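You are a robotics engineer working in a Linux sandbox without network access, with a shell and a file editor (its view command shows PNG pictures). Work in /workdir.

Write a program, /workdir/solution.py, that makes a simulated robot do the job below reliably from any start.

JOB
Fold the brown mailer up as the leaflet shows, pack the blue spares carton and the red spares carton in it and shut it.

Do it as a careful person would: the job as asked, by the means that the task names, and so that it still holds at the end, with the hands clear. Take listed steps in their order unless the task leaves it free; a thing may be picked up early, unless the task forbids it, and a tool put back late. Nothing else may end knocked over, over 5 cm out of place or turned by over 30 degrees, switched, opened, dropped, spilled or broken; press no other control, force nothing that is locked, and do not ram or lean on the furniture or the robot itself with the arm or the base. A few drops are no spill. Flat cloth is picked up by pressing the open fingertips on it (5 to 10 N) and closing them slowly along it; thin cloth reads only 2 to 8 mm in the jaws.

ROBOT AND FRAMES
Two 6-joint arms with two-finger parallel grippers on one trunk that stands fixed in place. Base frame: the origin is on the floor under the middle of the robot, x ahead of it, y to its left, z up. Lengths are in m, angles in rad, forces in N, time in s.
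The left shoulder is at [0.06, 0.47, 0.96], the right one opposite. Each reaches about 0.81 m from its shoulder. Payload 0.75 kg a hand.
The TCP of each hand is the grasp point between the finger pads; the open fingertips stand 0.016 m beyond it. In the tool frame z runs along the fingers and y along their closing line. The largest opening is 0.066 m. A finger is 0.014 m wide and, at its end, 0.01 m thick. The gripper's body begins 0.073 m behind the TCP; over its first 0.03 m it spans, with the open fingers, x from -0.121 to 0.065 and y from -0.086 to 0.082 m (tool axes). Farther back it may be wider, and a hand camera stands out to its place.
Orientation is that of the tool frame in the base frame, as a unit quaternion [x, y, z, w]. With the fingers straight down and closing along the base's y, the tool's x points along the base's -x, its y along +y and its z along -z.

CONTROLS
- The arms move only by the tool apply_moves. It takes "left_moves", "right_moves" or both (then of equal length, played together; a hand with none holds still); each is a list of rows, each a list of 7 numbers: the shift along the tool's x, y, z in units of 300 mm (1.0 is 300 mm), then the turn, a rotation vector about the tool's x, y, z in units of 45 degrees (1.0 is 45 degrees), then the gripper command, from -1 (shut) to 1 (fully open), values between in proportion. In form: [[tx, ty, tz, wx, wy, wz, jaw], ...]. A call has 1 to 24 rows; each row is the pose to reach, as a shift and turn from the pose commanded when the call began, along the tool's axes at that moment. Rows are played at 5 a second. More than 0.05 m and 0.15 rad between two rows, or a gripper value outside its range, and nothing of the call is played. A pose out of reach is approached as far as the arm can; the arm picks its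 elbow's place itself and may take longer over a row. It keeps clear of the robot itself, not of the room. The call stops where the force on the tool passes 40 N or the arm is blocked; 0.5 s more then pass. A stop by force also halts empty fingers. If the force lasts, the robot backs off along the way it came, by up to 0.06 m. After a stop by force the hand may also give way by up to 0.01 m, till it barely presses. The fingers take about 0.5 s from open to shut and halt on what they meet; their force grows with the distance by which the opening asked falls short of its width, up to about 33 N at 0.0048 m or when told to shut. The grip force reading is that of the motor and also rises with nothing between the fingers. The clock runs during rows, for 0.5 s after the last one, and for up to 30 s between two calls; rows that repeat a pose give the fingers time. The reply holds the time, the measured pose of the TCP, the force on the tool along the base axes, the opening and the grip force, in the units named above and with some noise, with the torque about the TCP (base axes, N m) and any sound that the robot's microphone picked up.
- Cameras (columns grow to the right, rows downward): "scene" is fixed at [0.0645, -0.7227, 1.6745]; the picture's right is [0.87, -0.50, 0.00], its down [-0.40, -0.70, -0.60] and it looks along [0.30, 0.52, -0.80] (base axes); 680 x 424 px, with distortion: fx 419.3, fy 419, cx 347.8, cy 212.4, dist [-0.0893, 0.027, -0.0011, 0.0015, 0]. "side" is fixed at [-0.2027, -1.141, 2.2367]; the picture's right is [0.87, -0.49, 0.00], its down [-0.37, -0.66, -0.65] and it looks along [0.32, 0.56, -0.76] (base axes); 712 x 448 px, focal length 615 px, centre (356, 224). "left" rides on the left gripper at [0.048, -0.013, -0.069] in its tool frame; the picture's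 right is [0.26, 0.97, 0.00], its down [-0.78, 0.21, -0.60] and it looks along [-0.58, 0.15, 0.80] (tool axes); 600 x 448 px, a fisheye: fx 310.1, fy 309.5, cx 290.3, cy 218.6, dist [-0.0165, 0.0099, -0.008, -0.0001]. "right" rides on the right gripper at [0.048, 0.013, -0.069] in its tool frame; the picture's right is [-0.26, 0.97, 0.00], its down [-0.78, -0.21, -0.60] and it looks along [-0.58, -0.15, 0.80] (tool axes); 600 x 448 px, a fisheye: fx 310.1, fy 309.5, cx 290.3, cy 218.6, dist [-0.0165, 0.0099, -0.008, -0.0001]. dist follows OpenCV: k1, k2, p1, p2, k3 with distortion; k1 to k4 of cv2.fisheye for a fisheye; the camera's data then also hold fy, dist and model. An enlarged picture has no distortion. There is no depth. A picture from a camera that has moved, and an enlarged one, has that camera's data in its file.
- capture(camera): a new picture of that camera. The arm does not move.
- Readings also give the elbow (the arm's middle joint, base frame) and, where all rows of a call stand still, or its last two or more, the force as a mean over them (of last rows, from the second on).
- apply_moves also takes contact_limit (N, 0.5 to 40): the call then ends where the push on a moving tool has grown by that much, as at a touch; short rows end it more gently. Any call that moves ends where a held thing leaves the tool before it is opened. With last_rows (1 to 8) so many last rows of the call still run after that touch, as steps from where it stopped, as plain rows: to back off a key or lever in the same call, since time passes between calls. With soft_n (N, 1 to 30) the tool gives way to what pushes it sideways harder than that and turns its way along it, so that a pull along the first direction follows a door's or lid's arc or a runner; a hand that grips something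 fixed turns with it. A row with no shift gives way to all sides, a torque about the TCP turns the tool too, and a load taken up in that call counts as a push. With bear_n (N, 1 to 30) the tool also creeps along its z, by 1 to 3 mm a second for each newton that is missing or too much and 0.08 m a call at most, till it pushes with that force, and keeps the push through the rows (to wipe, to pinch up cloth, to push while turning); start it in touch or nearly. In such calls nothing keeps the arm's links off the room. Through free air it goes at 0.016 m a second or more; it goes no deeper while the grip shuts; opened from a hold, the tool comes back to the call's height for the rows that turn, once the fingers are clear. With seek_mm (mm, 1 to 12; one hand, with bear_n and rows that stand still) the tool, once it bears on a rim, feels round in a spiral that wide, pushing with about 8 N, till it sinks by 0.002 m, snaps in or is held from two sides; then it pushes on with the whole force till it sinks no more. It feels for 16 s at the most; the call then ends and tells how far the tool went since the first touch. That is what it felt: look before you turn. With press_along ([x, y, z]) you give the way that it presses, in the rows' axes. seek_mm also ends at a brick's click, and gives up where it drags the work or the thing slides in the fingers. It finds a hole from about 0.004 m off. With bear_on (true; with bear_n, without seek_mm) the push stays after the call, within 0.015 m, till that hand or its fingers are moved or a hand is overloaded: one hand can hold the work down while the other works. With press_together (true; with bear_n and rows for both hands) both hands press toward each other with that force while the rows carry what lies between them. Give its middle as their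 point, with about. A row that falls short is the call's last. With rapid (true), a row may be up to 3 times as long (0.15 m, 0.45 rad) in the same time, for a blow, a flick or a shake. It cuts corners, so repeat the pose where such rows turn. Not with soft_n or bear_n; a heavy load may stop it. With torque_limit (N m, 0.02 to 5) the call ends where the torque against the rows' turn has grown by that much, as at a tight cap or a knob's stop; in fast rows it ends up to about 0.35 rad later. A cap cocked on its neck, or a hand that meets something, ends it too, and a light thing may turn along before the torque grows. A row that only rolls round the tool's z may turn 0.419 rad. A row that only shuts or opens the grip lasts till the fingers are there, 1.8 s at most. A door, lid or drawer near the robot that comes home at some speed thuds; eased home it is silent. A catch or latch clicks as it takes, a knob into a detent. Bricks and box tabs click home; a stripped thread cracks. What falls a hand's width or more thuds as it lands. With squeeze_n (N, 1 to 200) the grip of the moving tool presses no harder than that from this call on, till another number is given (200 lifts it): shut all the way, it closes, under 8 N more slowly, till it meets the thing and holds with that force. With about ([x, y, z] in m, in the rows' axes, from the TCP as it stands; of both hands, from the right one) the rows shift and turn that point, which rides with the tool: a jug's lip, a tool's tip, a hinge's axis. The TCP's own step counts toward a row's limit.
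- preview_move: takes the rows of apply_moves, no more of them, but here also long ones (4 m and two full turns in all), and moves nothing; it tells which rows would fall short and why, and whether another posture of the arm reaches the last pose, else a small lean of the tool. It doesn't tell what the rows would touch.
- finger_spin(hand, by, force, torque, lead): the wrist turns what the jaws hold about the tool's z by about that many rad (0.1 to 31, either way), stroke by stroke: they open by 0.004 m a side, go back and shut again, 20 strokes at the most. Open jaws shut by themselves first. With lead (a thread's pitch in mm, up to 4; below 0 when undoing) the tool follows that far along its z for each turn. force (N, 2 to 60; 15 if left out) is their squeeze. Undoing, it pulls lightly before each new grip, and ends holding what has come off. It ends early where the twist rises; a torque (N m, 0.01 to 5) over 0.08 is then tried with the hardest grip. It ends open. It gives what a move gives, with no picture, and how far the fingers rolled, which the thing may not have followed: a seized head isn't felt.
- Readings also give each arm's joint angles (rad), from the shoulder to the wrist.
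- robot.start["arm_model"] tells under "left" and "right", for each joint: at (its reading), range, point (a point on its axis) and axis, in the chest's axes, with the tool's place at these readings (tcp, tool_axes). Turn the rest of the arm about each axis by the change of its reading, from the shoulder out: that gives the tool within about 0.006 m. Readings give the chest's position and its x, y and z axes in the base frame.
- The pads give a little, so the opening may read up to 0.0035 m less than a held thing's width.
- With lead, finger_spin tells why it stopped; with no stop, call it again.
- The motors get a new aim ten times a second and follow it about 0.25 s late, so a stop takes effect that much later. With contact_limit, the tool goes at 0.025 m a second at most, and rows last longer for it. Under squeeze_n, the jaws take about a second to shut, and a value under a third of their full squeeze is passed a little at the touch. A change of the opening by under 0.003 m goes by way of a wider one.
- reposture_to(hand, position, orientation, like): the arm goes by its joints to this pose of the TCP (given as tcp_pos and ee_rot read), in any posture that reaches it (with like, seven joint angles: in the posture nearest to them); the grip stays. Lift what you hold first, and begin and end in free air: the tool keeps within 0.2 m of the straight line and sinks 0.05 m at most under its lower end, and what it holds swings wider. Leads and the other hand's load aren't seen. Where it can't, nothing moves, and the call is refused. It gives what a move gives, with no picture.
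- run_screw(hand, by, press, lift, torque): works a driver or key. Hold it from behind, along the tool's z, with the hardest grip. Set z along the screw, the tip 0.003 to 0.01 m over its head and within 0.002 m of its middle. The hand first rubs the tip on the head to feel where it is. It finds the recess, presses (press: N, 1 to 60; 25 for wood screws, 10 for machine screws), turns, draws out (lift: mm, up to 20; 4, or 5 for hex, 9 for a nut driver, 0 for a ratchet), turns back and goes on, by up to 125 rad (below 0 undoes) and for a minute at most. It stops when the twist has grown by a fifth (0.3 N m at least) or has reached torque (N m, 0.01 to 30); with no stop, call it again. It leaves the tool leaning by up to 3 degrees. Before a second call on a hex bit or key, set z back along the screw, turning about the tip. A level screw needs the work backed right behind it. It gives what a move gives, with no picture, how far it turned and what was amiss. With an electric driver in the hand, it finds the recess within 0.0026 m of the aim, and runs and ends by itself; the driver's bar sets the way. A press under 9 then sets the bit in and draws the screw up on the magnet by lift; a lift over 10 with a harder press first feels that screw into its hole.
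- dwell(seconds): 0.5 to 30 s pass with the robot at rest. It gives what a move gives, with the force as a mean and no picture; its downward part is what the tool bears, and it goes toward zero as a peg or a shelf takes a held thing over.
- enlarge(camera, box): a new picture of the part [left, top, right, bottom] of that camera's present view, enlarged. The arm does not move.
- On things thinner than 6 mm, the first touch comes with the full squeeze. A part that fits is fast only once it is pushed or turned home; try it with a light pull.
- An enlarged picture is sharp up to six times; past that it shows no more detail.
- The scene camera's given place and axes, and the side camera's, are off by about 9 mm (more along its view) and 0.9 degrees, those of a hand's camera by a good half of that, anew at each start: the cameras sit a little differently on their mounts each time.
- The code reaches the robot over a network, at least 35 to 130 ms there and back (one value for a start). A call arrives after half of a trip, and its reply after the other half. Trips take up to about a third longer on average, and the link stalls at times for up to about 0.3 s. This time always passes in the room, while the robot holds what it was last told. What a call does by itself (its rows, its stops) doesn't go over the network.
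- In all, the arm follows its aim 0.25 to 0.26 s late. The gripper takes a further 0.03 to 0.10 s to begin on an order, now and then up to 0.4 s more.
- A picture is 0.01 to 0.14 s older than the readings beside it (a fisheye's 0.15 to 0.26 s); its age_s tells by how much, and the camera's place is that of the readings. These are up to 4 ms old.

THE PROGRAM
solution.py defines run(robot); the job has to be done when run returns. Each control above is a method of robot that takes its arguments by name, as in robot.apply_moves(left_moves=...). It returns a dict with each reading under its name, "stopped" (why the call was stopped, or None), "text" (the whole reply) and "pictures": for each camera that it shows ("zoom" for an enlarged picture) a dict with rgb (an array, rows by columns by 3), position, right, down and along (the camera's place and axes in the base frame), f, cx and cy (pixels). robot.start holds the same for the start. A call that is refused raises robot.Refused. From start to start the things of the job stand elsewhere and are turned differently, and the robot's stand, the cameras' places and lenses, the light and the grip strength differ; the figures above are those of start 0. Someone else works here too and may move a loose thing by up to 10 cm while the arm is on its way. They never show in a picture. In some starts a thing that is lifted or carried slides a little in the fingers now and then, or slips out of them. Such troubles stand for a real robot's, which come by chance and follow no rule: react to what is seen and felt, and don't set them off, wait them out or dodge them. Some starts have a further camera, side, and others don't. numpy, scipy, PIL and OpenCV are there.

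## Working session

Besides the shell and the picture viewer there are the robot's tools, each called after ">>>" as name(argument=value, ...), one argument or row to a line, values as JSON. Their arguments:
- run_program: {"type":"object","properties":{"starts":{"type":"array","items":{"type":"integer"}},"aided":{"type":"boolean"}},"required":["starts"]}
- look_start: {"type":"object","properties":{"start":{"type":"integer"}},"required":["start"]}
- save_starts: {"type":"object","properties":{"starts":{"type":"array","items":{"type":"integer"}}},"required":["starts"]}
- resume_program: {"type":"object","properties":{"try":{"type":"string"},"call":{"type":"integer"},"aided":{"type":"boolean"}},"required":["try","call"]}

Start 0 reads:
time: 0.0
left_tcp_pos: [0.3919, 0.2359, 0.9929]
left_ee_rot: [0.0, 1.0, 0.006, -0.008]
left_ft_force: [0.1, -0.2, -0.5]
left_ft_torque: [-0.02, -0.01, 0.01]
left_width: 0.0659
left_finger_force: 0.0
left_joint angles: [0.614, 0.19, 0.0, 1.552, 0.002, 1.422, 0.613]
left_elbow: [0.1521, 0.4029, 1.2437]
right_tcp_pos: [0.3545, -0.682, 1.0403]
right_ee_rot: [0.0, 1.0, 0.008, -0.011]
right_ft_force: [0.2, -0.3, -0.4]
right_ft_torque: [0.02, 0.0, 0.02]
right_width: 0.0661
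right_finger_force: 0.0
right_joint angles: [-0.625, 0.03, 0.0, 1.6, -0.002, 1.538, -0.623]
right_elbow: [0.1164, -0.5125, 1.2582]
chest position: [0.0002, 0.0001, 0.96]
chest axes: [[1.0, 0.0004, 0.0], [-0.0004, 1.0, 0.0], [0.0, 0.0, 1.0]]
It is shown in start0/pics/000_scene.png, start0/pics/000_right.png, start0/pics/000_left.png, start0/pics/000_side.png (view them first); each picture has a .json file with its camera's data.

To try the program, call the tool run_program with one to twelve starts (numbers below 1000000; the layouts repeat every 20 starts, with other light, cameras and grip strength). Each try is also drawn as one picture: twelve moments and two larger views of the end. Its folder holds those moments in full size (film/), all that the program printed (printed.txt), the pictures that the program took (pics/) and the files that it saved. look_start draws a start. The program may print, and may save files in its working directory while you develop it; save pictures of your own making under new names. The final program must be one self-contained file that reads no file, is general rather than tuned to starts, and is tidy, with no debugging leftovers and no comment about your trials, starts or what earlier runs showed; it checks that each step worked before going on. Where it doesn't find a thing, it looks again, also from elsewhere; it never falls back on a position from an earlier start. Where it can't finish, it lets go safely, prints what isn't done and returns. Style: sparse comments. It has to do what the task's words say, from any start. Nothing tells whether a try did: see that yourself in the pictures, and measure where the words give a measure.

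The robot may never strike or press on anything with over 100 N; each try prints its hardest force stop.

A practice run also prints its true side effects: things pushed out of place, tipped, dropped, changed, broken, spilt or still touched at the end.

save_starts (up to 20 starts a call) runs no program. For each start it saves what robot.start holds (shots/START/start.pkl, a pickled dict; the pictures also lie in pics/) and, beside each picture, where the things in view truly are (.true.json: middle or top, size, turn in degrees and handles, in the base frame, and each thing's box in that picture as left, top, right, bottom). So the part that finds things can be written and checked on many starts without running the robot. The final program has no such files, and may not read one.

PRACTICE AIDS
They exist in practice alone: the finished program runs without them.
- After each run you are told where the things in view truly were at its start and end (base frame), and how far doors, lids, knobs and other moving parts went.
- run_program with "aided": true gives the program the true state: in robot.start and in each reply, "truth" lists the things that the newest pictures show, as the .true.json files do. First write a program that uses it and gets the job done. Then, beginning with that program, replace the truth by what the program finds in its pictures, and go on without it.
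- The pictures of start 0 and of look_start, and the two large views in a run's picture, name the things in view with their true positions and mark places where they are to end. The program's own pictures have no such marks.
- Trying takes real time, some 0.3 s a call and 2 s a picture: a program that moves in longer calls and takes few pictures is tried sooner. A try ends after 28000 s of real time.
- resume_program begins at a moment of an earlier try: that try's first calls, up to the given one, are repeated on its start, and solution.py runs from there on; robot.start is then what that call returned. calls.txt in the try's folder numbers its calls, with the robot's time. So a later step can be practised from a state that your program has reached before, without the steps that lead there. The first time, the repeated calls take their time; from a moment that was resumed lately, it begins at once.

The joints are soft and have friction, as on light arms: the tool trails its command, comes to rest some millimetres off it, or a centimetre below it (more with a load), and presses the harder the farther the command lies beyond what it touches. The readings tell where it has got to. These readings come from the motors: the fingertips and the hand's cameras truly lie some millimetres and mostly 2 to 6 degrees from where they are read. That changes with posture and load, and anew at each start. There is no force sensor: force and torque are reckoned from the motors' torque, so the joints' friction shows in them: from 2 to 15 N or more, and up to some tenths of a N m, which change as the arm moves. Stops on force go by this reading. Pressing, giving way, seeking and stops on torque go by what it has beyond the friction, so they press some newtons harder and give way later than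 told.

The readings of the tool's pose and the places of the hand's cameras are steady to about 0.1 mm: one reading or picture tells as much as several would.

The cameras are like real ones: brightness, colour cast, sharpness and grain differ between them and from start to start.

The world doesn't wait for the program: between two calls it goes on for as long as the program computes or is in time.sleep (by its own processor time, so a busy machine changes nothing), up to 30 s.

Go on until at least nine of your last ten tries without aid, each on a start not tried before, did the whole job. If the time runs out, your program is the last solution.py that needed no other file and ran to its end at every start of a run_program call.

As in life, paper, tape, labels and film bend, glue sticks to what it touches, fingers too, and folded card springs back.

```bash
cd /workdir; ls -laR . | head -50; cat start0/pics/*.json; nproc; free -g; python3 -V
```

```text
.:
total 16
drwxr-xr-x  4 agent agent 4096 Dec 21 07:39 .
drwxr-xr-x 22 root  root  4096 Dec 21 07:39 ..
drwxr-xr-x  2 agent agent 4096 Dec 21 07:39 pics
drwxr-xr-x  3 agent agent 4096 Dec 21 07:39 start0

./pics:
total 8
drwxr-xr-x 2 agent agent 4096 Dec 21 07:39 .
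drwxr-xr-x 4 agent agent 4096 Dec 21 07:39 ..

./start0:
total 12
drwxr-xr-x 3 agent agent 4096 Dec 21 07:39 .
drwxr-xr-x 4 agent agent 4096 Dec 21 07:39 ..
drwxr-xr-x 2 agent agent 4096 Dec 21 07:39 pics

./start0/pics:
total 1584
drwxr-xr-x 2 agent agent   4096 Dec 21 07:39 .
drwxr-xr-x 3 agent agent   4096 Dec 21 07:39 ..
-rw-r--r-- 1 agent agent    274 Jan  1  1970 000_left.json
-rw-r--r-- 1 agent agent 347424 Jan  1  1970 000_left.png
-rw-r--r-- 1 agent agent    275 Jan  1  1970 000_right.json
-rw-r--r-- 1 agent agent 352308 Jan  1  1970 000_right.png
-rw-r--r-- 1 agent agent    277 Jan  1  1970 000_scene.json
-rw-r--r-- 1 agent agent 406407 Jan  1  1970 000_scene.png
-rw-r--r-- 1 agent agent    196 Jan  1  1970 000_side.json
-rw-r--r-- 1 agent agent 481938 Jan  1  1970 000_side.png
{"position": [0.345, 0.2219, 1.0633], "right": [-0.2547, 0.9669, 0.0152], "down": [0.7855, 0.1976, 0.5865], "along": [0.5641, 0.1614, -0.8099], "f": 310.1, "cx": 290.3, "cy": 218.6, "fy": 309.5, "dist": [-0.0165, 0.0099, -0.008, -0.0001], "model": "fisheye", "age_s": 0.242}{"position": [0.3084, -0.6704, 1.1099], "right": [0.2572, 0.9663, 0.0095], "down": [0.7876, -0.2153, 0.5773], "along": [0.5598, -0.141, -0.8165], "f": 310.1, "cx": 290.3, "cy": 218.6, "fy": 309.5, "dist": [-0.0165, 0.0099, -0.008, -0.0001], "model": "fisheye", "age_s": 0.23}{"position": [0.0645, -0.7227, 1.6745], "right": [0.8677, -0.4971, 0.0], "down": [-0.3985, -0.6957, -0.5977], "along": [0.2971, 0.5186, -0.8017], "f": 419.3, "cx": 347.8, "cy": 212.4, "fy": 419.0, "dist": [-0.0893, 0.027, -0.0011, 0.0015, 0], "model": "radial", "age_s": 0.014}{"position": [-0.2027, -1.141, 2.2367], "right": [0.871, -0.4913, 0.0], "down": [-0.3749, -0.6646, -0.6463], "along": [0.3175, 0.563, -0.763], "f": 615.4, "cx": 356.0, "cy": 224.0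, "age_s": 0.026}2
               total        used        free      shared  buff/cache   available
Mem:               3           0           3           0           0           3
Swap:              0           0           0
Python 3.13.15
```

View /workdir/start0/pics/000_scene.png

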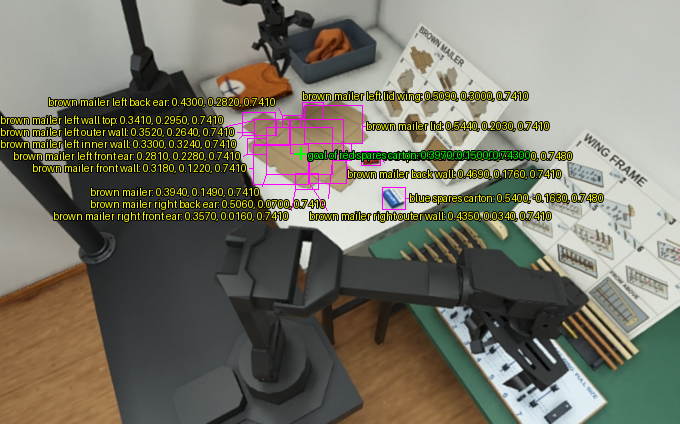

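View /workdir/start0/pics/000_side.png

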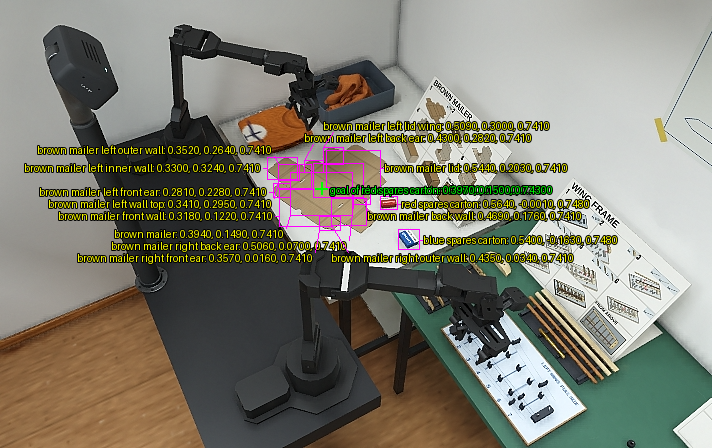

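View /workdir/start0/pics/000_left.png

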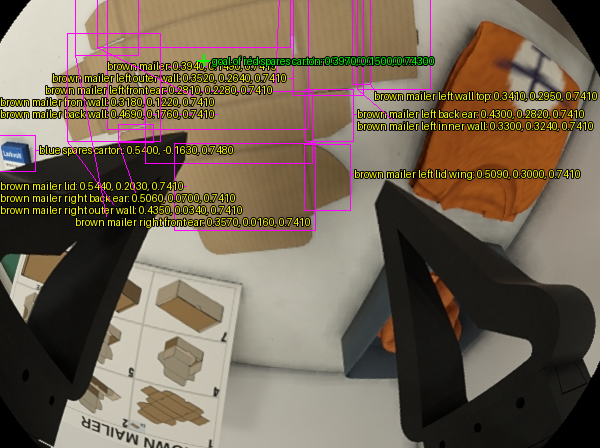

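View /workdir/start0/pics/000_right.png

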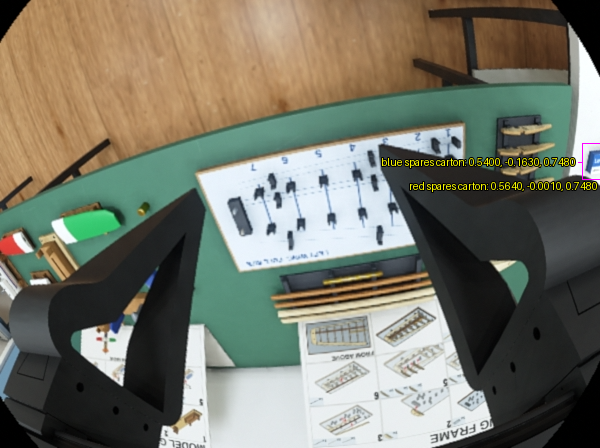

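>>> save_starts(
  starts=[0,1,2,3,4,5,6,7,8,9,10,11,12,13,14,15,16,17,18,19],
)

```text
shots/0: start.pkl, pics/000_scene.true.json, pics/000_right.true.json, pics/000_left.true.json, pics/000_side.true.json
shots/1: start.pkl, pics/000_scene.true.json, pics/000_right.true.json, pics/000_left.true.json, pics/000_side.true.json
shots/2: start.pkl, pics/000_scene.true.json, pics/000_right.true.json, pics/000_left.true.json, pics/000_side.true.json
shots/3: start.pkl, pics/000_scene.true.json, pics/000_right.true.json, pics/000_left.true.json, pics/000_side.true.json
shots/4: start.pkl, pics/000_scene.true.json, pics/000_right.true.json, pics/000_left.true.json, pics/000_side.true.json
shots/5: start.pkl, pics/000_scene.true.json, pics/000_right.true.json, pics/000_left.true.json, pics/000_side.true.json
shots/6: start.pkl, pics/000_scene.true.json, pics/000_right.true.json, pics/000_left.true.json, pics/000_side.true.json
shots/7: start.pkl, pics/000_scene.true.json, pics/000_right.true.json, pics/000_left.true.json, pics/000_side.true.json
shots/8: start.pkl, pics/000_scene.true.json, pics/000_right.true.json, pics/000_left.true.json, pics/000_side.true.json
shots/9: start.pkl, pics/000_scene.true.json, pics/000_right.true.json, pics/000_left.true.json, pics/000_side.true.json
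shots/10: start.pkl, pics/000_scene.true.json, pics/000_right.true.json, pics/000_left.true.json, pics/000_side.true.json
shots/11: start.pkl, pics/000_scene.true.json, pics/000_right.true.json, pics/000_left.true.json, pics/000_side.true.json
shots/12: start.pkl, pics/000_scene.true.json, pics/000_right.true.json, pics/000_left.true.json, pics/000_side.true.json
shots/13: start.pkl, pics/000_scene.true.json, pics/000_right.true.json, pics/000_left.true.json, pics/000_side.true.json
shots/14: start.pkl, pics/000_scene.true.json, pics/000_right.true.json, pics/000_left.true.json, pics/000_side.true.json
shots/15: start.pkl, pics/000_scene.true.json, pics/000_right.true.json, pics/000_left.true.json, pics/000_side.true.json
shots/16: start.pkl, pics/000_scene.true.json, pics/000_right.true.json, pics/000_left.true.json, pics/000_side.true.json
shots/17: start.pkl, pics/000_scene.true.json, pics/000_right.true.json, pics/000_left.true.json, pics/000_side.true.json
shots/18: start.pkl, pics/000_scene.true.json, pics/000_right.true.json, pics/000_left.true.json, pics/000_side.true.json
shots/19: start.pkl, pics/000_scene.true.json, pics/000_right.true.json, pics/000_left.true.json, pics/000_side.true.json
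```

```bash
cd /workdir; ls -R shots/0; cat shots/0/pics/000_scene.true.json; echo; python3 -c "
import pickle
s=pickle.load(open('shots/0/start.pkl','rb'))
for k,v in s.items():
    if k=='pictures':
        for c,p in v.items(): print(c,{kk:(vv if kk!='rgb' else vv.shape) for kk,vv in p.items()})
    else: print(k,v)
"; pip list 2>/dev/null
```

```text
shots/0:
pics
start.pkl

shots/0/pics:
000_left.json
000_left.png
000_left.true.json
000_right.json
000_right.png
000_right.true.json
000_scene.json
000_scene.png
000_scene.true.json
000_side.json
000_side.png
000_side.true.json
{"time_s": 0.0, "things": [{"name": "brown mailer", "centre": [0.394, 0.149, 0.741], "size": [0.186, 0.103, 0.003], "yaw": -70.0, "tilt": 0, "foot_top_z": [0.74, 0.743], "box": [266, 127, 332, 174]}, {"name": "blue spares carton", "centre": [0.54, -0.163, 0.748], "size": [0.056, 0.04, 0.017], "yaw": 89.0, "tilt": 0, "foot_top_z": [0.74, 0.757], "box": [382, 187, 405, 209]}, {"name": "brown mailer inside", "top": [0.397, 0.15, 0.743], "size": [0.142, 0.076], "yaw": -70.0}, {"name": "red spares carton", "centre": [0.564, -0.001, 0.748], "size": [0.05, 0.036, 0.017], "yaw": 158.0, "tilt": 0, "foot_top_z": [0.74, 0.757], "box": [361, 151, 380, 165]}, {"name": "brown mailer left outer wall", "centre": [0.352, 0.264, 0.741], "moves": "turns", "axis": [0.94, 0.34, 0.0], "pivot": [0.362, 0.237, 0.741], "now": -0.0, "shut_open": [90.0, 0.0], "box": [254, 119, 289, 145]}, {"name": "brown mailer left back ear", "centre": [0.43, 0.282, 0.741], "handles": [[0.42, 0.296, 0.741]], "moves": "turns", "axis": [0.94, 0.34, 0.0], "pivot": [0.439, 0.261, 0.741], "now": 0.0, "shut_open": [90.0, 0.0], "box": [282, 115, 301, 127]}, {"name": "brown mailer left wall top", "centre": [0.341, 0.295, 0.741], "moves": "turns",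 "axis": [0.94, 0.34, 0.0], "pivot": [0.342, 0.291, 0.741], "now": -0.0, "shut_open": [90.0, 0.0], "box": [254, 119, 276, 135]}, {"name": "brown mailer back wall", "centre": [0.469, 0.176, 0.741], "moves": "turns", "axis": [0.34, -0.94, 0.0], "pivot": [0.442, 0.167, 0.741], "now": -0.0, "shut_open": [90.0, 0.0], "box": [290, 119, 343, 153]}, {"name": "brown mailer left inner wall", "centre": [0.33, 0.324, 0.741], "handles": [[0.323, 0.344, 0.741]], "moves": "turns", "axis": [0.94, 0.34, 0.0], "pivot": [0.34, 0.298, 0.741], "now": -0.0, "shut_open": [90.0, 0.0], "box": [242, 112, 275, 135]}, {"name": "brown mailer left front ear", "centre": [0.281, 0.228, 0.741], "handles": [[0.279, 0.245, 0.741]], "moves": "turns", "axis": [0.94, 0.34, 0.0], "pivot": [0.287, 0.206, 0.741], "now": -0.0, "shut_open": [90.0, 0.0], "box": [247, 138, 266, 154]}, {"name": "brown mailer front wall", "centre": [0.318, 0.122, 0.741], "moves": "turns", "axis": [-0.34, 0.94, 0.0], "pivot": [0.345, 0.131, 0.741], "now": 0.0, "shut_open": [90.0, 0.0], "box": [253, 144, 308, 184]}, {"name": "brown mailer left lid wing", "centre": [0.509, 0.3, 0.741], "handles": [[0.512, 0.323, 0.741]], "moves": "turns", "axis": [0.94, 0.34, 0.0], "pivot": [0.514, 0.28, 0.741], "now": 0.0, "shut_open": [90.0, 0.0], "box": [302, 102, 323, 119]}, {"name": "brown mailer lid", "centre": [0.544, 0.203, 0.741], "moves": "turns", "axis": [0.34, -0.94, 0.0], "pivot": [0.497, 0.186, 0.741], "now": -0.0, "shut_open": [90.0, 0.0], "box": [304, 105, 362, 143]}, {"name": "brown mailer right back ear", "centre": [0.506, 0.07, 0.741], "handles": [[0.508, 0.053, 0.741]], "moves": "turns", "axis": [-0.94, -0.34, 0.0], "pivot": [0.501, 0.092, 0.741], "now": 0.0, "shut_open": [90.0, 0.0], "box": [332, 143, 351, 160]}, {"name": "brown mailer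 right outer wall", "centre": [0.435, 0.034, 0.741], "moves": "turns", "axis": [-0.94, -0.34, 0.0], "pivot": [0.425, 0.061, 0.741], "now": -0.0, "shut_open": [90.0, 0.0], "box": [309, 154, 346, 183]}, {"name": "brown mailer right front ear", "centre": [0.357, 0.016, 0.741], "handles": [[0.367, 0.002, 0.741]], "moves": "turns", "axis": [-0.94, -0.34, 0.0], "pivot": [0.348, 0.037, 0.741], "now": -0.0, "shut_open": [90.0, 0.0], "box": [295, 173, 318, 189]}]}
stopped None
text time: 0.0
left_tcp_pos: [0.3919, 0.2359, 0.9929]
left_ee_rot: [0.0, 1.0, 0.006, -0.008]
left_ft_force: [0.1, -0.2, -0.5]
left_ft_torque: [-0.02, -0.01, 0.01]
left_width: 0.0659
left_finger_force: 0.0
left_joint angles: [0.614, 0.19, 0.0, 1.552, 0.002, 1.422, 0.613]
left_elbow: [0.1521, 0.4029, 1.2437]
right_tcp_pos: [0.3545, -0.682, 1.0403]
right_ee_rot: [0.0, 1.0, 0.008, -0.011]
right_ft_force: [0.2, -0.3, -0.4]
right_ft_torque: [0.02, 0.0, 0.02]
right_width: 0.0661
right_finger_force: 0.0
right_joint angles: [-0.625, 0.03, 0.0, 1.6, -0.002, 1.538, -0.623]
right_elbow: [0.1164, -0.5125, 1.2582]
chest position: [0.0002, 0.0001, 0.96]
chest axes: [[1.0, 0.0004, 0.0], [-0.0004, 1.0, 0.0], [0.0, 0.0, 1.0]]
time 0.0
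left_tcp_pos [0.3919, 0.2359, 0.9929]
left_ee_rot [0.0, 1.0, 0.006, -0.008]
left_ft_force [0.1, -0.2, -0.5]
left_ft_torque [-0.02, -0.01, 0.01]
left_width 0.0659
left_finger_force 0.0
left_joint angles [0.614, 0.19, 0.0, 1.552, 0.002, 1.422, 0.613]
left_elbow [0.1521, 0.4029, 1.2437]
right_tcp_pos [0.3545, -0.682, 1.0403]
right_ee_rot [0.0, 1.0, 0.008, -0.011]
right_ft_force [0.2, -0.3, -0.4]
right_ft_torque [0.02, 0.0, 0.02]
right_width 0.0661
right_finger_force 0.0
right_joint angles [-0.625, 0.03, 0.0, 1.6, -0.002, 1.538, -0.623]
right_elbow [0.1164, -0.5125, 1.2582]
chest position [0.0002, 0.0001, 0.96]
chest axes [[1.0, 0.0004, 0.0], [-0.0004, 1.0, 0.0], [0.0, 0.0, 1.0]]
scene {'position': array([ 0.0645, -0.7227,  1.6745]), 'right': array([ 0.8677, -0.4971,  0.    ]), 'down': array([-0.3985, -0.6957, -0.5977]), 'along': array([ 0.2971,  0.5186, -0.8017]), 'f': 419.3, 'cx': 347.8, 'cy': 212.4, 'fy': 419.0, 'dist': array([-0.0893,  0.027 , -0.0011,  0.0015,  0.    ]), 'model': 'radial', 'age_s': 0.014, 'rgb': (424, 680, 3)}
right {'position': array([ 0.3084, -0.6704,  1.1099]), 'right': array([0.2572, 0.9663, 0.0095]), 'down': array([ 0.7876, -0.2153,  0.5773]), 'along': array([ 0.5598, -0.141 , -0.8165]), 'f': 310.1, 'cx': 290.3, 'cy': 218.6, 'fy': 309.5, 'dist': array([-0.0165,  0.0099, -0.008 , -0.0001]), 'model': 'fisheye', 'age_s': 0.23, 'rgb': (448, 600, 3)}
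left {'position': array([0.345 , 0.2219, 1.0633]), 'right': array([-0.2547,  0.9669,  0.0152]), 'down': array([0.7855, 0.1976, 0.5865]), 'along': array([ 0.5641,  0.1614, -0.8099]), 'f': 310.1, 'cx': 290.3, 'cy': 218.6, 'fy': 309.5, 'dist': array([-0.0165,  0.0099, -0.008 , -0.0001]), 'model': 'fisheye', 'age_s': 0.242, 'rgb': (448, 600, 3)}
side {'position': array([-0.2027, -1.141 ,  2.2367]), 'right': array([ 0.871 , -0.4913,  0.    ]), 'down': array([-0.3749, -0.6646, -0.6463]), 'along': array([ 0.3175,  0.563 , -0.763 ]), 'f': 615.4, 'cx': 356.0, 'cy': 224.0, 'age_s': 0.026, 'rgb': (448, 712, 3)}
arm_model {'left': {'at': [0.61401, 0.18937, 0.0, 1.55195, 0.00087, 1.42157, 0.61174], 'range': [[-3.05433, 3.05433], [-1.81514, 1.22173], [0.0, 0.0], [0.03491, 3.10669], [-3.05433, 3.05433], [-1.8326, 2.19911], [-3.05433, 3.05433]], 'point': [[0.06, 0.47, -0.048], [0.06, 0.47, 0.0], [0.06, 0.47, 0.0], [0.154, 0.4038, 0.2834], [0.3151, 0.2902, 0.2495], [0.3956, 0.2334, 0.2325], [0.3937, 0.2346, 0.1278]], 'axis': [[0.0, 0.0, -1.0], [0.5762, 0.8173, 0.0], [0.0, 0.0, 0.0], [0.5762, 0.8173, 0.0], [-0.8055, 0.5678, 0.1697], [0.5761, 0.8174, -0.0009], [0.018, -0.0115, 0.9998]], 'slides': [False, False, False, False, False, False, False], 'tcp': [0.3921, 0.2357, 0.0328], 'tool_axes': [[-0.9999, 0.0012, 0.0172], [0.0014, 0.9999, 0.0115], [-0.0172, 0.0115, -0.9998]]}, 'right': {'at': [-0.62413, 0.03037, 0.0, 1.60117, -0.00087, 1.53694, -0.62378], 'range': [[-3.05433, 3.05433], [-1.81514, 1.22173], [0.0, 0.0], [0.03491, 3.10669], [-3.05433, 3.05433], [-1.8326, 2.19911], [-3.05433, 3.05433]], 'point': [[0.06, -0.47, -0.0481], [0.06, -0.47, 0.0], [0.06, -0.47, 0.0], [0.1157, -0.5101, 0.2981], [0.2777, -0.6268, 0.2859], [0.3587, -0.6851, 0.2798], [0.3563, -0.6835, 0.1751]], 'axis': [[0.0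, 0.0, 1.0], [0.5844, 0.8115, 0.0], [0.0, 0.0, 0.0], [0.5844, 0.8115, 0.0], [0.81, -0.5833, -0.0607], [0.5843, 0.8115, -0.001], [-0.0224, 0.0149, -0.9996]], 'slides': [False, False, False, False, False, False, False], 'tcp': [0.3543, -0.6821, 0.0802], 'tool_axes': [[-0.9998, 0.001, 0.0216], [0.0013, 0.9999, 0.0149], [-0.0216, 0.0149, -0.9997]]}}
```

```bash
cd /workdir; mkdir -p dev v; cat > dev/mont.py <<'E'
import pickle,cv2,numpy as np,json,sys
def mont(ims,cols):
    h=max(i.shape[0] for i in ims);w=max(i.shape[1] for i in ims)
    rows=(len(ims)+cols-1)//cols
    o=np.zeros((rows*h,cols*w,3),np.uint8)
    for k,i in enumerate(ims):
        o[k//cols*h:k//cols*h+i.shape[0],k%cols*w:k%cols*w+i.shape[1]]=i
    return o
if __name__=='__main__':
    for b in range(0,20,9):
        ims=[]
        for s in range(b,min(b+9,20)):
            im=cv2.imread(f'shots/{s}/pics/000_scene.png'); cv2.putText(im,str(s),(10,30),0,1,(0,0,255),2); ims.append(im)
        cv2.imwrite(f'v/scene{b}.png',mont(ims,3))
    for s in range(20):
        t=json.load(open(f'shots/{s}/pics/000_scene.true.json'))
        st=pickle.load(open(f'shots/{s}/start.pkl','rb'))
        print(s,st['left_tcp_pos'],st['right_tcp_pos'],st['chest position'],st['pictures']['scene']['position'])
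        for x in t['things']:
            if 'moves' not in x: print('    ',x['name'],x.get('centre',x.get('top')),x['size'],x['yaw'])
E
python3 dev/mont.py
```

```text
0 [0.3919, 0.2359, 0.9929] [0.3545, -0.682, 1.0403] [0.0002, 0.0001, 0.96] [ 0.0645 -0.7227  1.6745]
     brown mailer [0.394, 0.149, 0.741] [0.186, 0.103, 0.003] -70.0
     blue spares carton [0.54, -0.163, 0.748] [0.056, 0.04, 0.017] 89.0
     brown mailer inside [0.397, 0.15, 0.743] [0.142, 0.076] -70.0
     red spares carton [0.564, -0.001, 0.748] [0.05, 0.036, 0.017] 158.0
1 [0.4308, 0.3021, 0.9914] [0.3627, -0.668, 0.9929] [-0.0, 0.0, 0.9601] [ 0.4168 -0.9546  1.5023]
     brown mailer [0.385, 0.196, 0.741] [0.186, 0.103, 0.003] -85.0
     blue spares carton [0.545, -0.174, 0.748] [0.056, 0.04, 0.017] -113.0
     brown mailer inside [0.389, 0.196, 0.743] [0.142, 0.076] -85.0
     red spares carton [0.545, -0.029, 0.748] [0.05, 0.036, 0.017] 107.0
     wing jig [0.539, -0.62, 0.763] [0.374, 0.192, 0.047] -90.0
2 [0.4059, 0.2125, 0.9702] [0.322, -0.1456, 1.0448] [0.0, -0.0001, 0.9598] [-0.0456 -0.9187  2.0651]
     brown mailer [0.348, 0.133, 0.741] [0.186, 0.103, 0.003] -55.0
     blue spares carton [0.419, -0.15, 0.748] [0.056, 0.04, 0.017] 30.0
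     brown mailer inside [0.351, 0.135, 0.743] [0.142, 0.076] -55.0
     red spares carton [0.581, -0.14, 0.748] [0.05, 0.036, 0.017] 97.0
3 [0.3617, 0.21, 1.0216] [0.4327, -0.744, 0.9387] [-0.0001, 0.0, 0.9599] [ 0.0205 -0.7726  1.6567]
     brown mailer [0.448, 0.164, 0.741] [0.186, 0.103, 0.003] -71.0
     blue spares carton [0.406, -0.142, 0.748] [0.056, 0.04, 0.017] -35.0
     brown mailer inside [0.452, 0.165, 0.743] [0.142, 0.076] -71.0
     red spares carton [0.627, -0.076, 0.748] [0.05, 0.036, 0.017] 154.0
     wing jig [0.539, -0.67, 0.763] [0.374, 0.192, 0.047] -90.0
     spruce spar [0.7, -0.67, 0.761] [0.294, 0.008, 0.006] -90.0
     spruce spar [0.723, -0.67, 0.761] [0.294, 0.008, 0.006] -90.0
4 [0.2676, 0.1119, 1.0627] [0.3871, -0.1527, 0.9435] [-0.0001, 0.0001, 0.96] [ 0.2594 -1.2857  1.7724]
     brown mailer [0.318, 0.09, 0.741] [0.186, 0.103, 0.003] -91.0
     blue spares carton [0.46, -0.129, 0.748] [0.056, 0.04, 0.017] 98.0
     brown mailer inside [0.322, 0.09, 0.743] [0.142, 0.076] -91.0
     red spares carton [0.529, -0.168, 0.748] [0.05, 0.036, 0.017] -59.0
     fifth rib [0.459, -0.373, 0.762] [0.004, 0.1, 0.02] 0.0
     third rib [0.491, -0.369, 0.762] [0.004, 0.116, 0.02] 0.0
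     seventh rib [0.523, -0.377, 0.762] [0.004, 0.084, 0.02] 0.0
5 [0.3692, 0.1954, 1.0096] [0.3179, -0.1536, 1.0312] [0.0001, 0.0, 0.9601] [ 0.4899 -0.5698  1.3988]
     brown mailer [0.338, 0.092, 0.741] [0.186, 0.103, 0.003] -92.0
     blue spares carton [0.583, -0.125, 0.748] [0.056, 0.04, 0.017] -164.0
     brown mailer inside [0.342, 0.092, 0.743] [0.142, 0.076] -92.0
     red spares carton [0.487, -0.104, 0.748] [0.05, 0.036, 0.017] 35.0
6 [0.4194, 0.2752, 0.9733] [0.4281, -0.7537, 0.9477] [-0.0003, -0.0, 0.96] [-0.096  -0.6173  1.7531]
     brown mailer [0.434, 0.153, 0.741] [0.186, 0.103, 0.003] 55.0
     blue spares carton [0.379, -0.137, 0.748] [0.056, 0.04, 0.017] 68.0
     brown mailer inside [0.43, 0.156, 0.743] [0.142, 0.076] 55.0
     red spares carton [0.558, -0.118, 0.748] [0.05, 0.036, 0.017] -135.0
     wing jig [0.539, -0.67, 0.763] [0.374, 0.192, 0.047] -90.0
     folded orange t-shirt [0.385, 0.495, 0.771] [0.215, 0.244, 0.021] -89.0
7 [0.384, 0.1627, 0.967] [0.4105, -0.1958, 0.968] [0.0001, 0.0001, 0.9601] [-0.087  -0.2011  1.5603]
     brown mailer [0.308, 0.064, 0.741] [0.186, 0.103, 0.003] -84.0
     blue spares carton [0.46, -0.127, 0.748] [0.056, 0.04, 0.017] 41.0
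     brown mailer inside [0.312, 0.064, 0.743] [0.142, 0.076] -84.0
     red spares carton [0.559, -0.122, 0.748] [0.05, 0.036, 0.017] -5.0
     fifth rib [0.459, -0.373, 0.762] [0.004, 0.1, 0.02] 0.0
8 [0.3473, 0.2332, 1.0509] [0.3655, -0.6641, 1.0061] [-0.0, 0.0, 0.9602] [ 0.1259 -0.6763  1.7151]
     brown mailer [0.347, 0.131, 0.741] [0.186, 0.103, 0.003] -118.0
     blue spares carton [0.654, 0.114, 0.748] [0.056, 0.04, 0.017] 162.0
     brown mailer inside [0.351, 0.129, 0.743] [0.142, 0.076] -118.0
     red spares carton [0.64, -0.074, 0.748] [0.05, 0.036, 0.017] 78.0
     wing jig [0.539, -0.57, 0.763] [0.374, 0.192, 0.047] -90.0
9 [0.3308, 0.124, 1.0256] [0.3233, -0.7177, 0.9886] [-0.0001, 0.0001, 0.96] [ 0.1603 -0.9115  1.5403]
     brown mailer [0.367, 0.092, 0.741] [0.186, 0.103, 0.003] -108.0
     blue spares carton [0.489, -0.146, 0.748] [0.056, 0.04, 0.017] 97.0
     brown mailer inside [0.371, 0.09, 0.743] [0.142, 0.076] -108.0
     red spares carton [0.575, -0.145, 0.748] [0.05, 0.036, 0.017] 19.0
     wing jig [0.539, -0.67, 0.763] [0.374, 0.192, 0.047] -90.0
10 [0.2796, 0.0743, 1.0442] [0.3532, -0.2231, 1.044] [-0.0001, 0.0, 0.96] [-0.0674 -0.5761  1.8406]
     brown mailer [0.32, -0.004, 0.741] [0.186, 0.103, 0.003] -104.0
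     blue spares carton [0.668, -0.161, 0.748] [0.056, 0.04, 0.017] 6.0
     brown mailer inside [0.324, -0.005, 0.743] [0.142, 0.076] -104.0
     red spares carton [0.494, -0.201, 0.748] [0.05, 0.036, 0.017] 148.0
11 [0.3371, 0.1059, 1.0437] [0.4396, -0.2781, 0.9814] [0.0003, 0.0, 0.9599] [ 0.6529 -0.5313  1.4988]
     brown mailer [0.382, 0.07, 0.741] [0.186, 0.103, 0.003] -108.0
     blue spares carton [0.423, -0.163, 0.748] [0.056, 0.04, 0.017] -91.0
     brown mailer inside [0.385, 0.069, 0.743] [0.142, 0.076] -108.0
     red spares carton [0.667, -0.187, 0.748] [0.05, 0.036, 0.017] 58.0
     fifth rib [0.459, -0.373, 0.762] [0.004, 0.1, 0.02] 0.0
     third rib [0.491, -0.369, 0.762] [0.004, 0.116, 0.02] 0.0
     seventh rib [0.523, -0.377, 0.762] [0.004, 0.084, 0.02] 0.0
     first rib [0.555, -0.365, 0.762] [0.004, 0.132, 0.02] 0.0
     rib holder [0.555, -0.38, 0.749] [0.22, 0.086, 0.019] 0.0
     fourth rib [0.587, -0.371, 0.762] [0.004, 0.108, 0.02] 0.0
     sixth rib [0.619, -0.375, 0.762] [0.004, 0.092, 0.02] 0.0
     second rib [0.651, -0.367, 0.762] [0.004, 0.124, 0.02] 0.0
12 [0.349, 0.2304, 1.0739] [0.3426, -0.0806, 1.0045] [-0.0, 0.0001, 0.9599] [-0.1946 -0.7405  2.0093]
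     brown mailer [0.404, 0.206, 0.741] [0.186, 0.103, 0.003] -94.0
     blue spares carton [0.524, -0.104, 0.748] [0.056, 0.04, 0.017] -101.0
     brown mailer inside [0.408, 0.206, 0.743] [0.142, 0.076] -94.0
     red spares carton [0.569, 0.0, 0.748] [0.05, 0.036, 0.017] 134.0
     fifth rib [0.459, -0.323, 0.762] [0.004, 0.1, 0.02] 0.0
13 [0.3397, 0.0948, 0.9955] [0.3099, -0.1708, 1.0686] [-0.0001, -0.0001, 0.9601] [ 0.3046 -0.6164  1.4701]
     brown mailer [0.317, 0.032, 0.741] [0.186, 0.103, 0.003] -78.0
     blue spares carton [0.61, -0.041, 0.748] [0.056, 0.04, 0.017] 20.0
     brown mailer inside [0.32, 0.033, 0.743] [0.142, 0.076] -78.0
     red spares carton [0.58, -0.141, 0.748] [0.05, 0.036, 0.017] -134.0
14 [0.3932, 0.1393, 0.9721] [0.3725, -0.1876, 1.0135] [-0.0, -0.0001, 0.9599] [ 0.3683 -0.709   1.3301]
     brown mailer [0.394, 0.075, 0.741] [0.186, 0.103, 0.003] 57.0
     blue spares carton [0.564, -0.021, 0.748] [0.056, 0.04, 0.017] 117.0
     brown mailer inside [0.39, 0.077, 0.743] [0.142, 0.076] 57.0
     red spares carton [0.545, -0.152, 0.748] [0.05, 0.036, 0.017] 12.0
15 [0.3618, 0.21, 0.9831] [0.3471, -0.6903, 0.9972] [0.0001, 0.0001, 0.9601] [-0.0895 -0.5815  1.6935]
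     brown mailer [0.354, 0.132, 0.741] [0.186, 0.103, 0.003] -119.0
     blue spares carton [0.46, -0.1, 0.748] [0.056, 0.04, 0.017] -68.0
     brown mailer inside [0.357, 0.13, 0.743] [0.142, 0.076] -119.0
     red spares carton [0.611, -0.092, 0.748] [0.05, 0.036, 0.017] -158.0
16 [0.2684, 0.1082, 1.0732] [0.3223, -0.7197, 1.0192] [0.0002, -0.0001, 0.96] [-0.2206 -0.7786  1.9654]
     brown mailer [0.316, 0.06, 0.741] [0.186, 0.103, 0.003] -82.0
     blue spares carton [0.68, -0.157, 0.748] [0.056, 0.04, 0.017] -30.0
     brown mailer inside [0.32, 0.061, 0.743] [0.142, 0.076] -82.0
     red spares carton [0.618, -0.053, 0.748] [0.05, 0.036, 0.017] 175.0
     wing jig [0.539, -0.67, 0.763] [0.374, 0.192, 0.047] -90.0
17 [0.3312, 0.1233, 1.0237] [0.2984, -0.7447, 1.0666] [0.0001, -0.0, 0.96] [-0.0628  0.4031  2.0447]
     brown mailer [0.37, 0.008, 0.741] [0.186, 0.103, 0.003] 47.0
     blue spares carton [0.591, -0.102, 0.748] [0.056, 0.04, 0.017] -75.0
     brown mailer inside [0.368, 0.011, 0.743] [0.142, 0.076] 47.0
     red spares carton [0.666, -0.18, 0.748] [0.05, 0.036, 0.017] 34.0
18 [0.387, 0.2319, 0.9719] [0.3392, -0.7014, 1.027] [-0.0002, 0.0001, 0.96] [ 0.2448 -0.9351  1.577 ]
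     brown mailer [0.386, 0.131, 0.741] [0.186, 0.103, 0.003] -69.0
     blue spares carton [0.57, -0.094, 0.748] [0.056, 0.04, 0.017] 69.0
     brown mailer inside [0.39, 0.133, 0.743] [0.142, 0.076] -69.0
     red spares carton [0.68, -0.167, 0.748] [0.05, 0.036, 0.017] 50.0
19 [0.3282, 0.1321, 1.0319] [0.4026, -0.2089, 0.9818] [0.0, -0.0001, 0.9599] [ 0.856  -0.4592  1.4063]
     brown mailer [0.351, 0.015, 0.741] [0.186, 0.103, 0.003] -65.0
     blue spares carton [0.625, -0.107, 0.748] [0.056, 0.04, 0.017] 157.0
     brown mailer inside [0.354, 0.017, 0.743] [0.142, 0.076] -65.0
     red spares carton [0.524, -0.144, 0.748] [0.05, 0.036, 0.017] -38.0
     fifth rib [0.459, -0.373, 0.762] [0.004, 0.1, 0.02] 0.0
     third rib [0.491, -0.369, 0.762] [0.004, 0.116, 0.02] 0.0
     seventh rib [0.523, -0.377, 0.762] [0.004, 0.084, 0.02] 0.0
```

View /workdir/v/scene0.png

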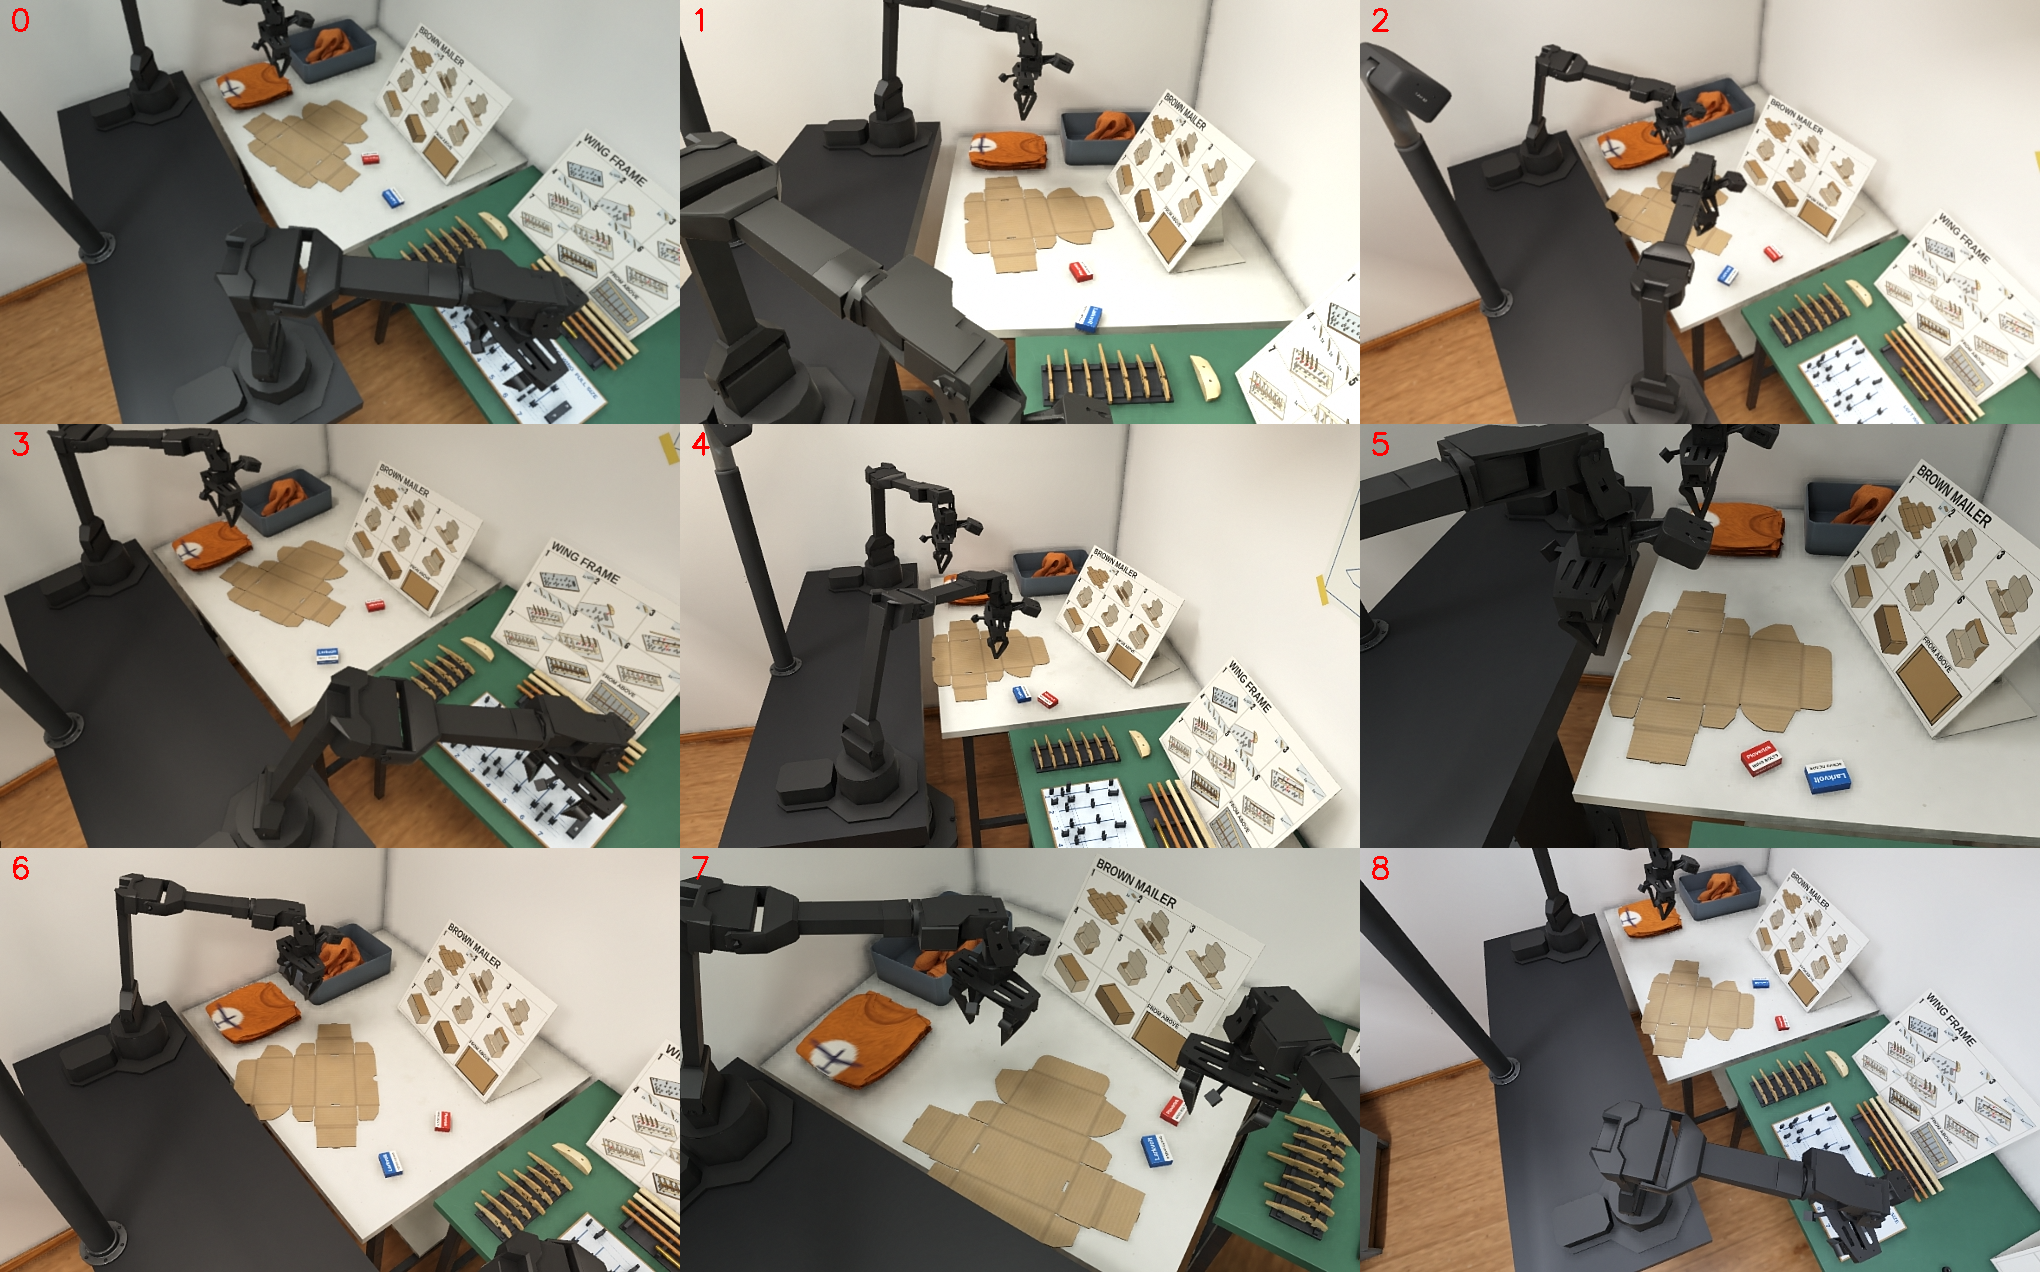

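View /workdir/v/scene9.png

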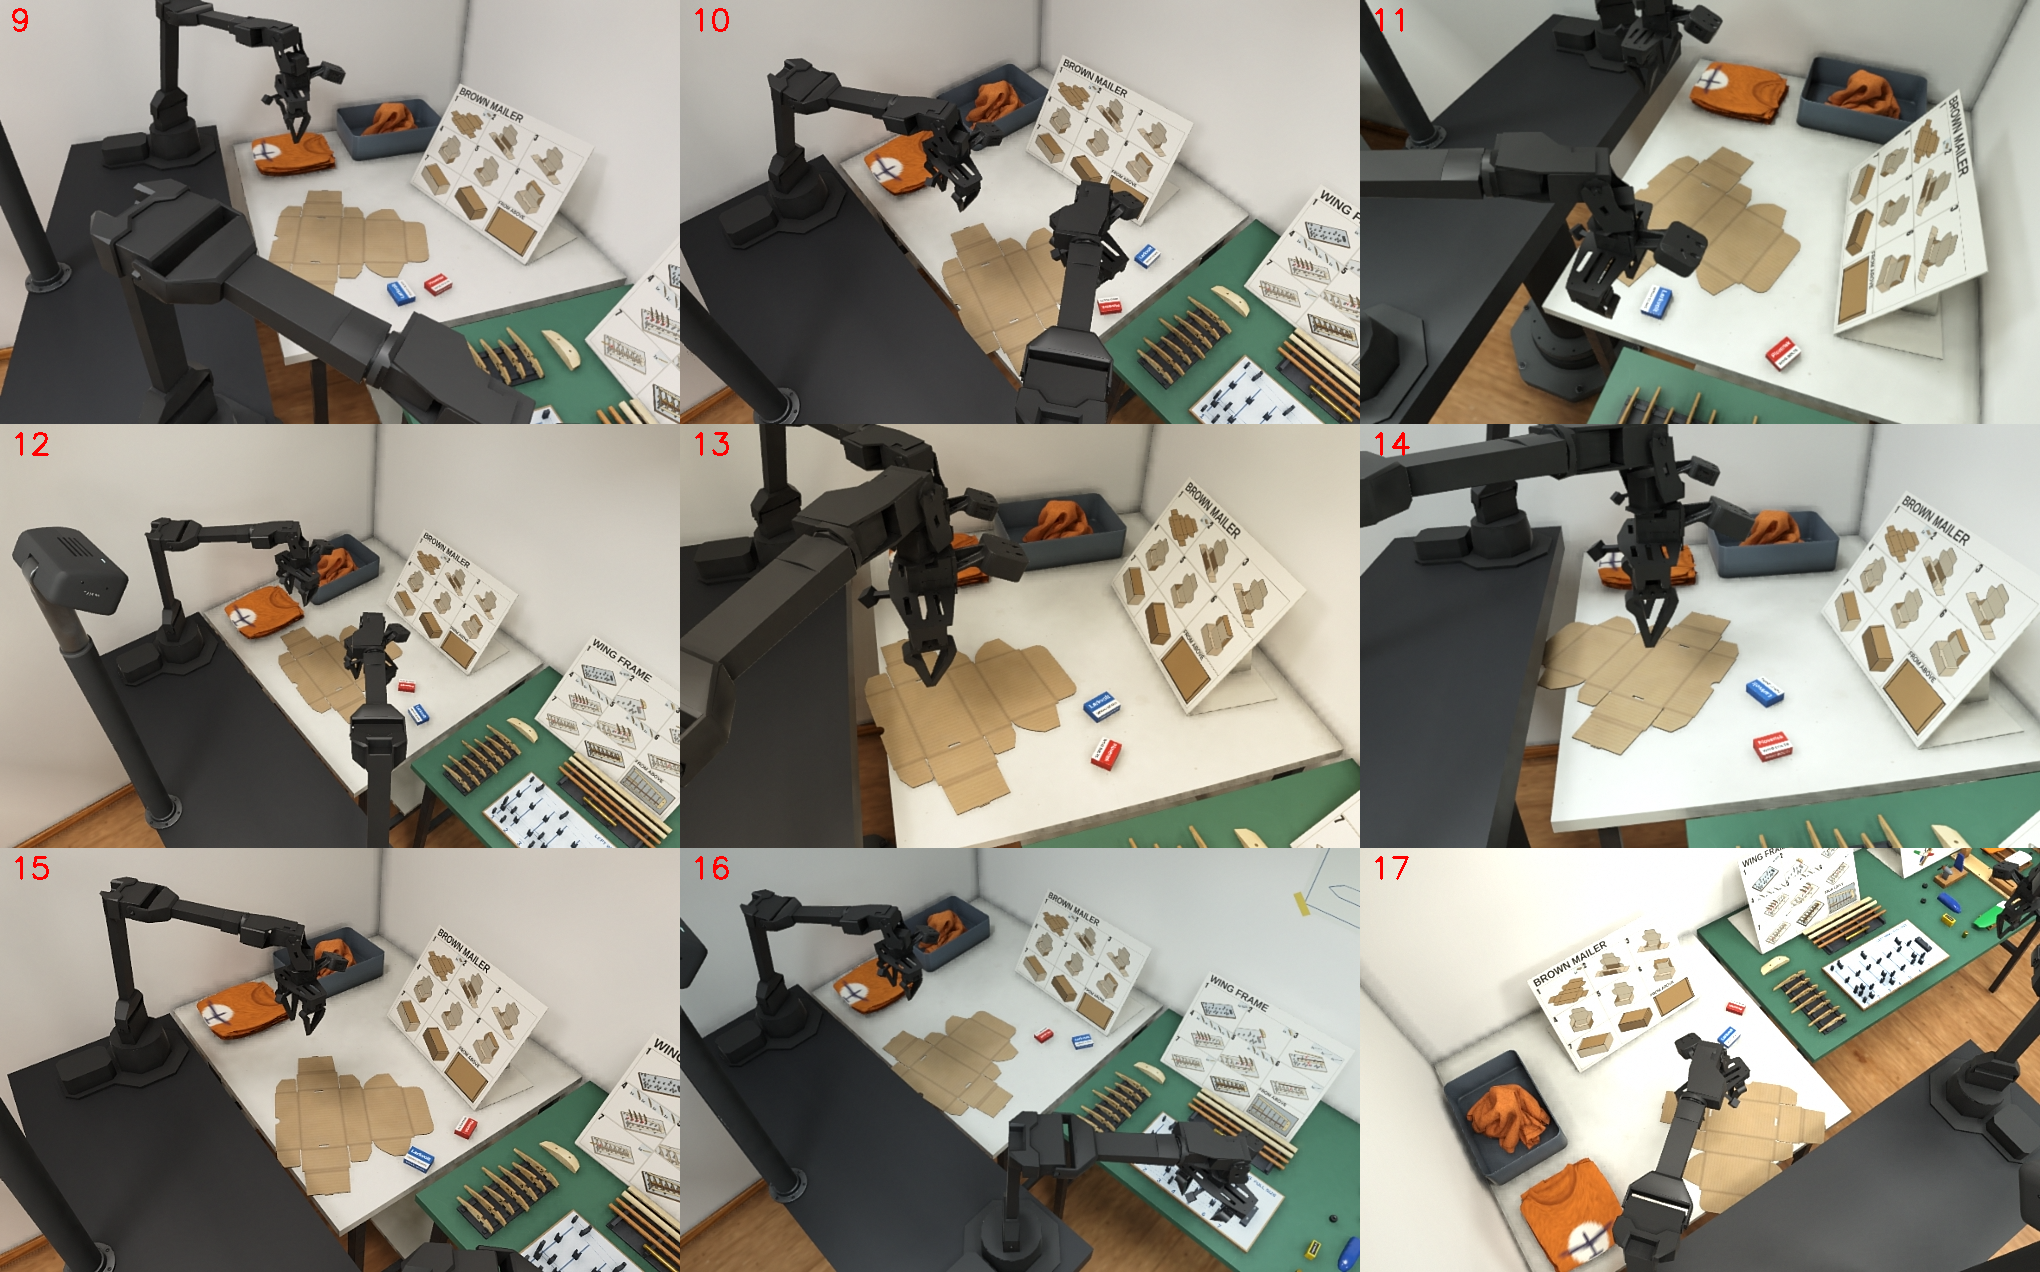

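```bash
cd /workdir; cat > solution.py <<'E'
import numpy as np, cv2
def run(robot):
    def z(cam,box,name):
        r=robot.enlarge(camera=cam,box=box)
        p=r['pictures']['zoom']
        cv2.imwrite(name+'.png',p['rgb'][:,:,::-1])
        print(name,{k:v for k,v in p.items() if k!='rgb'},p['rgb'].shape, r['time'] if 'time' in r else None)
    z('scene',[465,30,680,320],'leaf')
    for i,(x,y) in enumerate([(480,50),(540,85),(595,125),(470,110),(520,150),(580,190),(470,170),(510,220)]):
        z('scene',[x,y,min(680,x+110),y+85],'leaf%d'%i)
    z('scene',[230,155,490,350],'blank')
    z('scene',[230,230,360,350],'blank1')
    z('scene',[350,190,490,320],'blank2')
E
```

```text
(no output)
```

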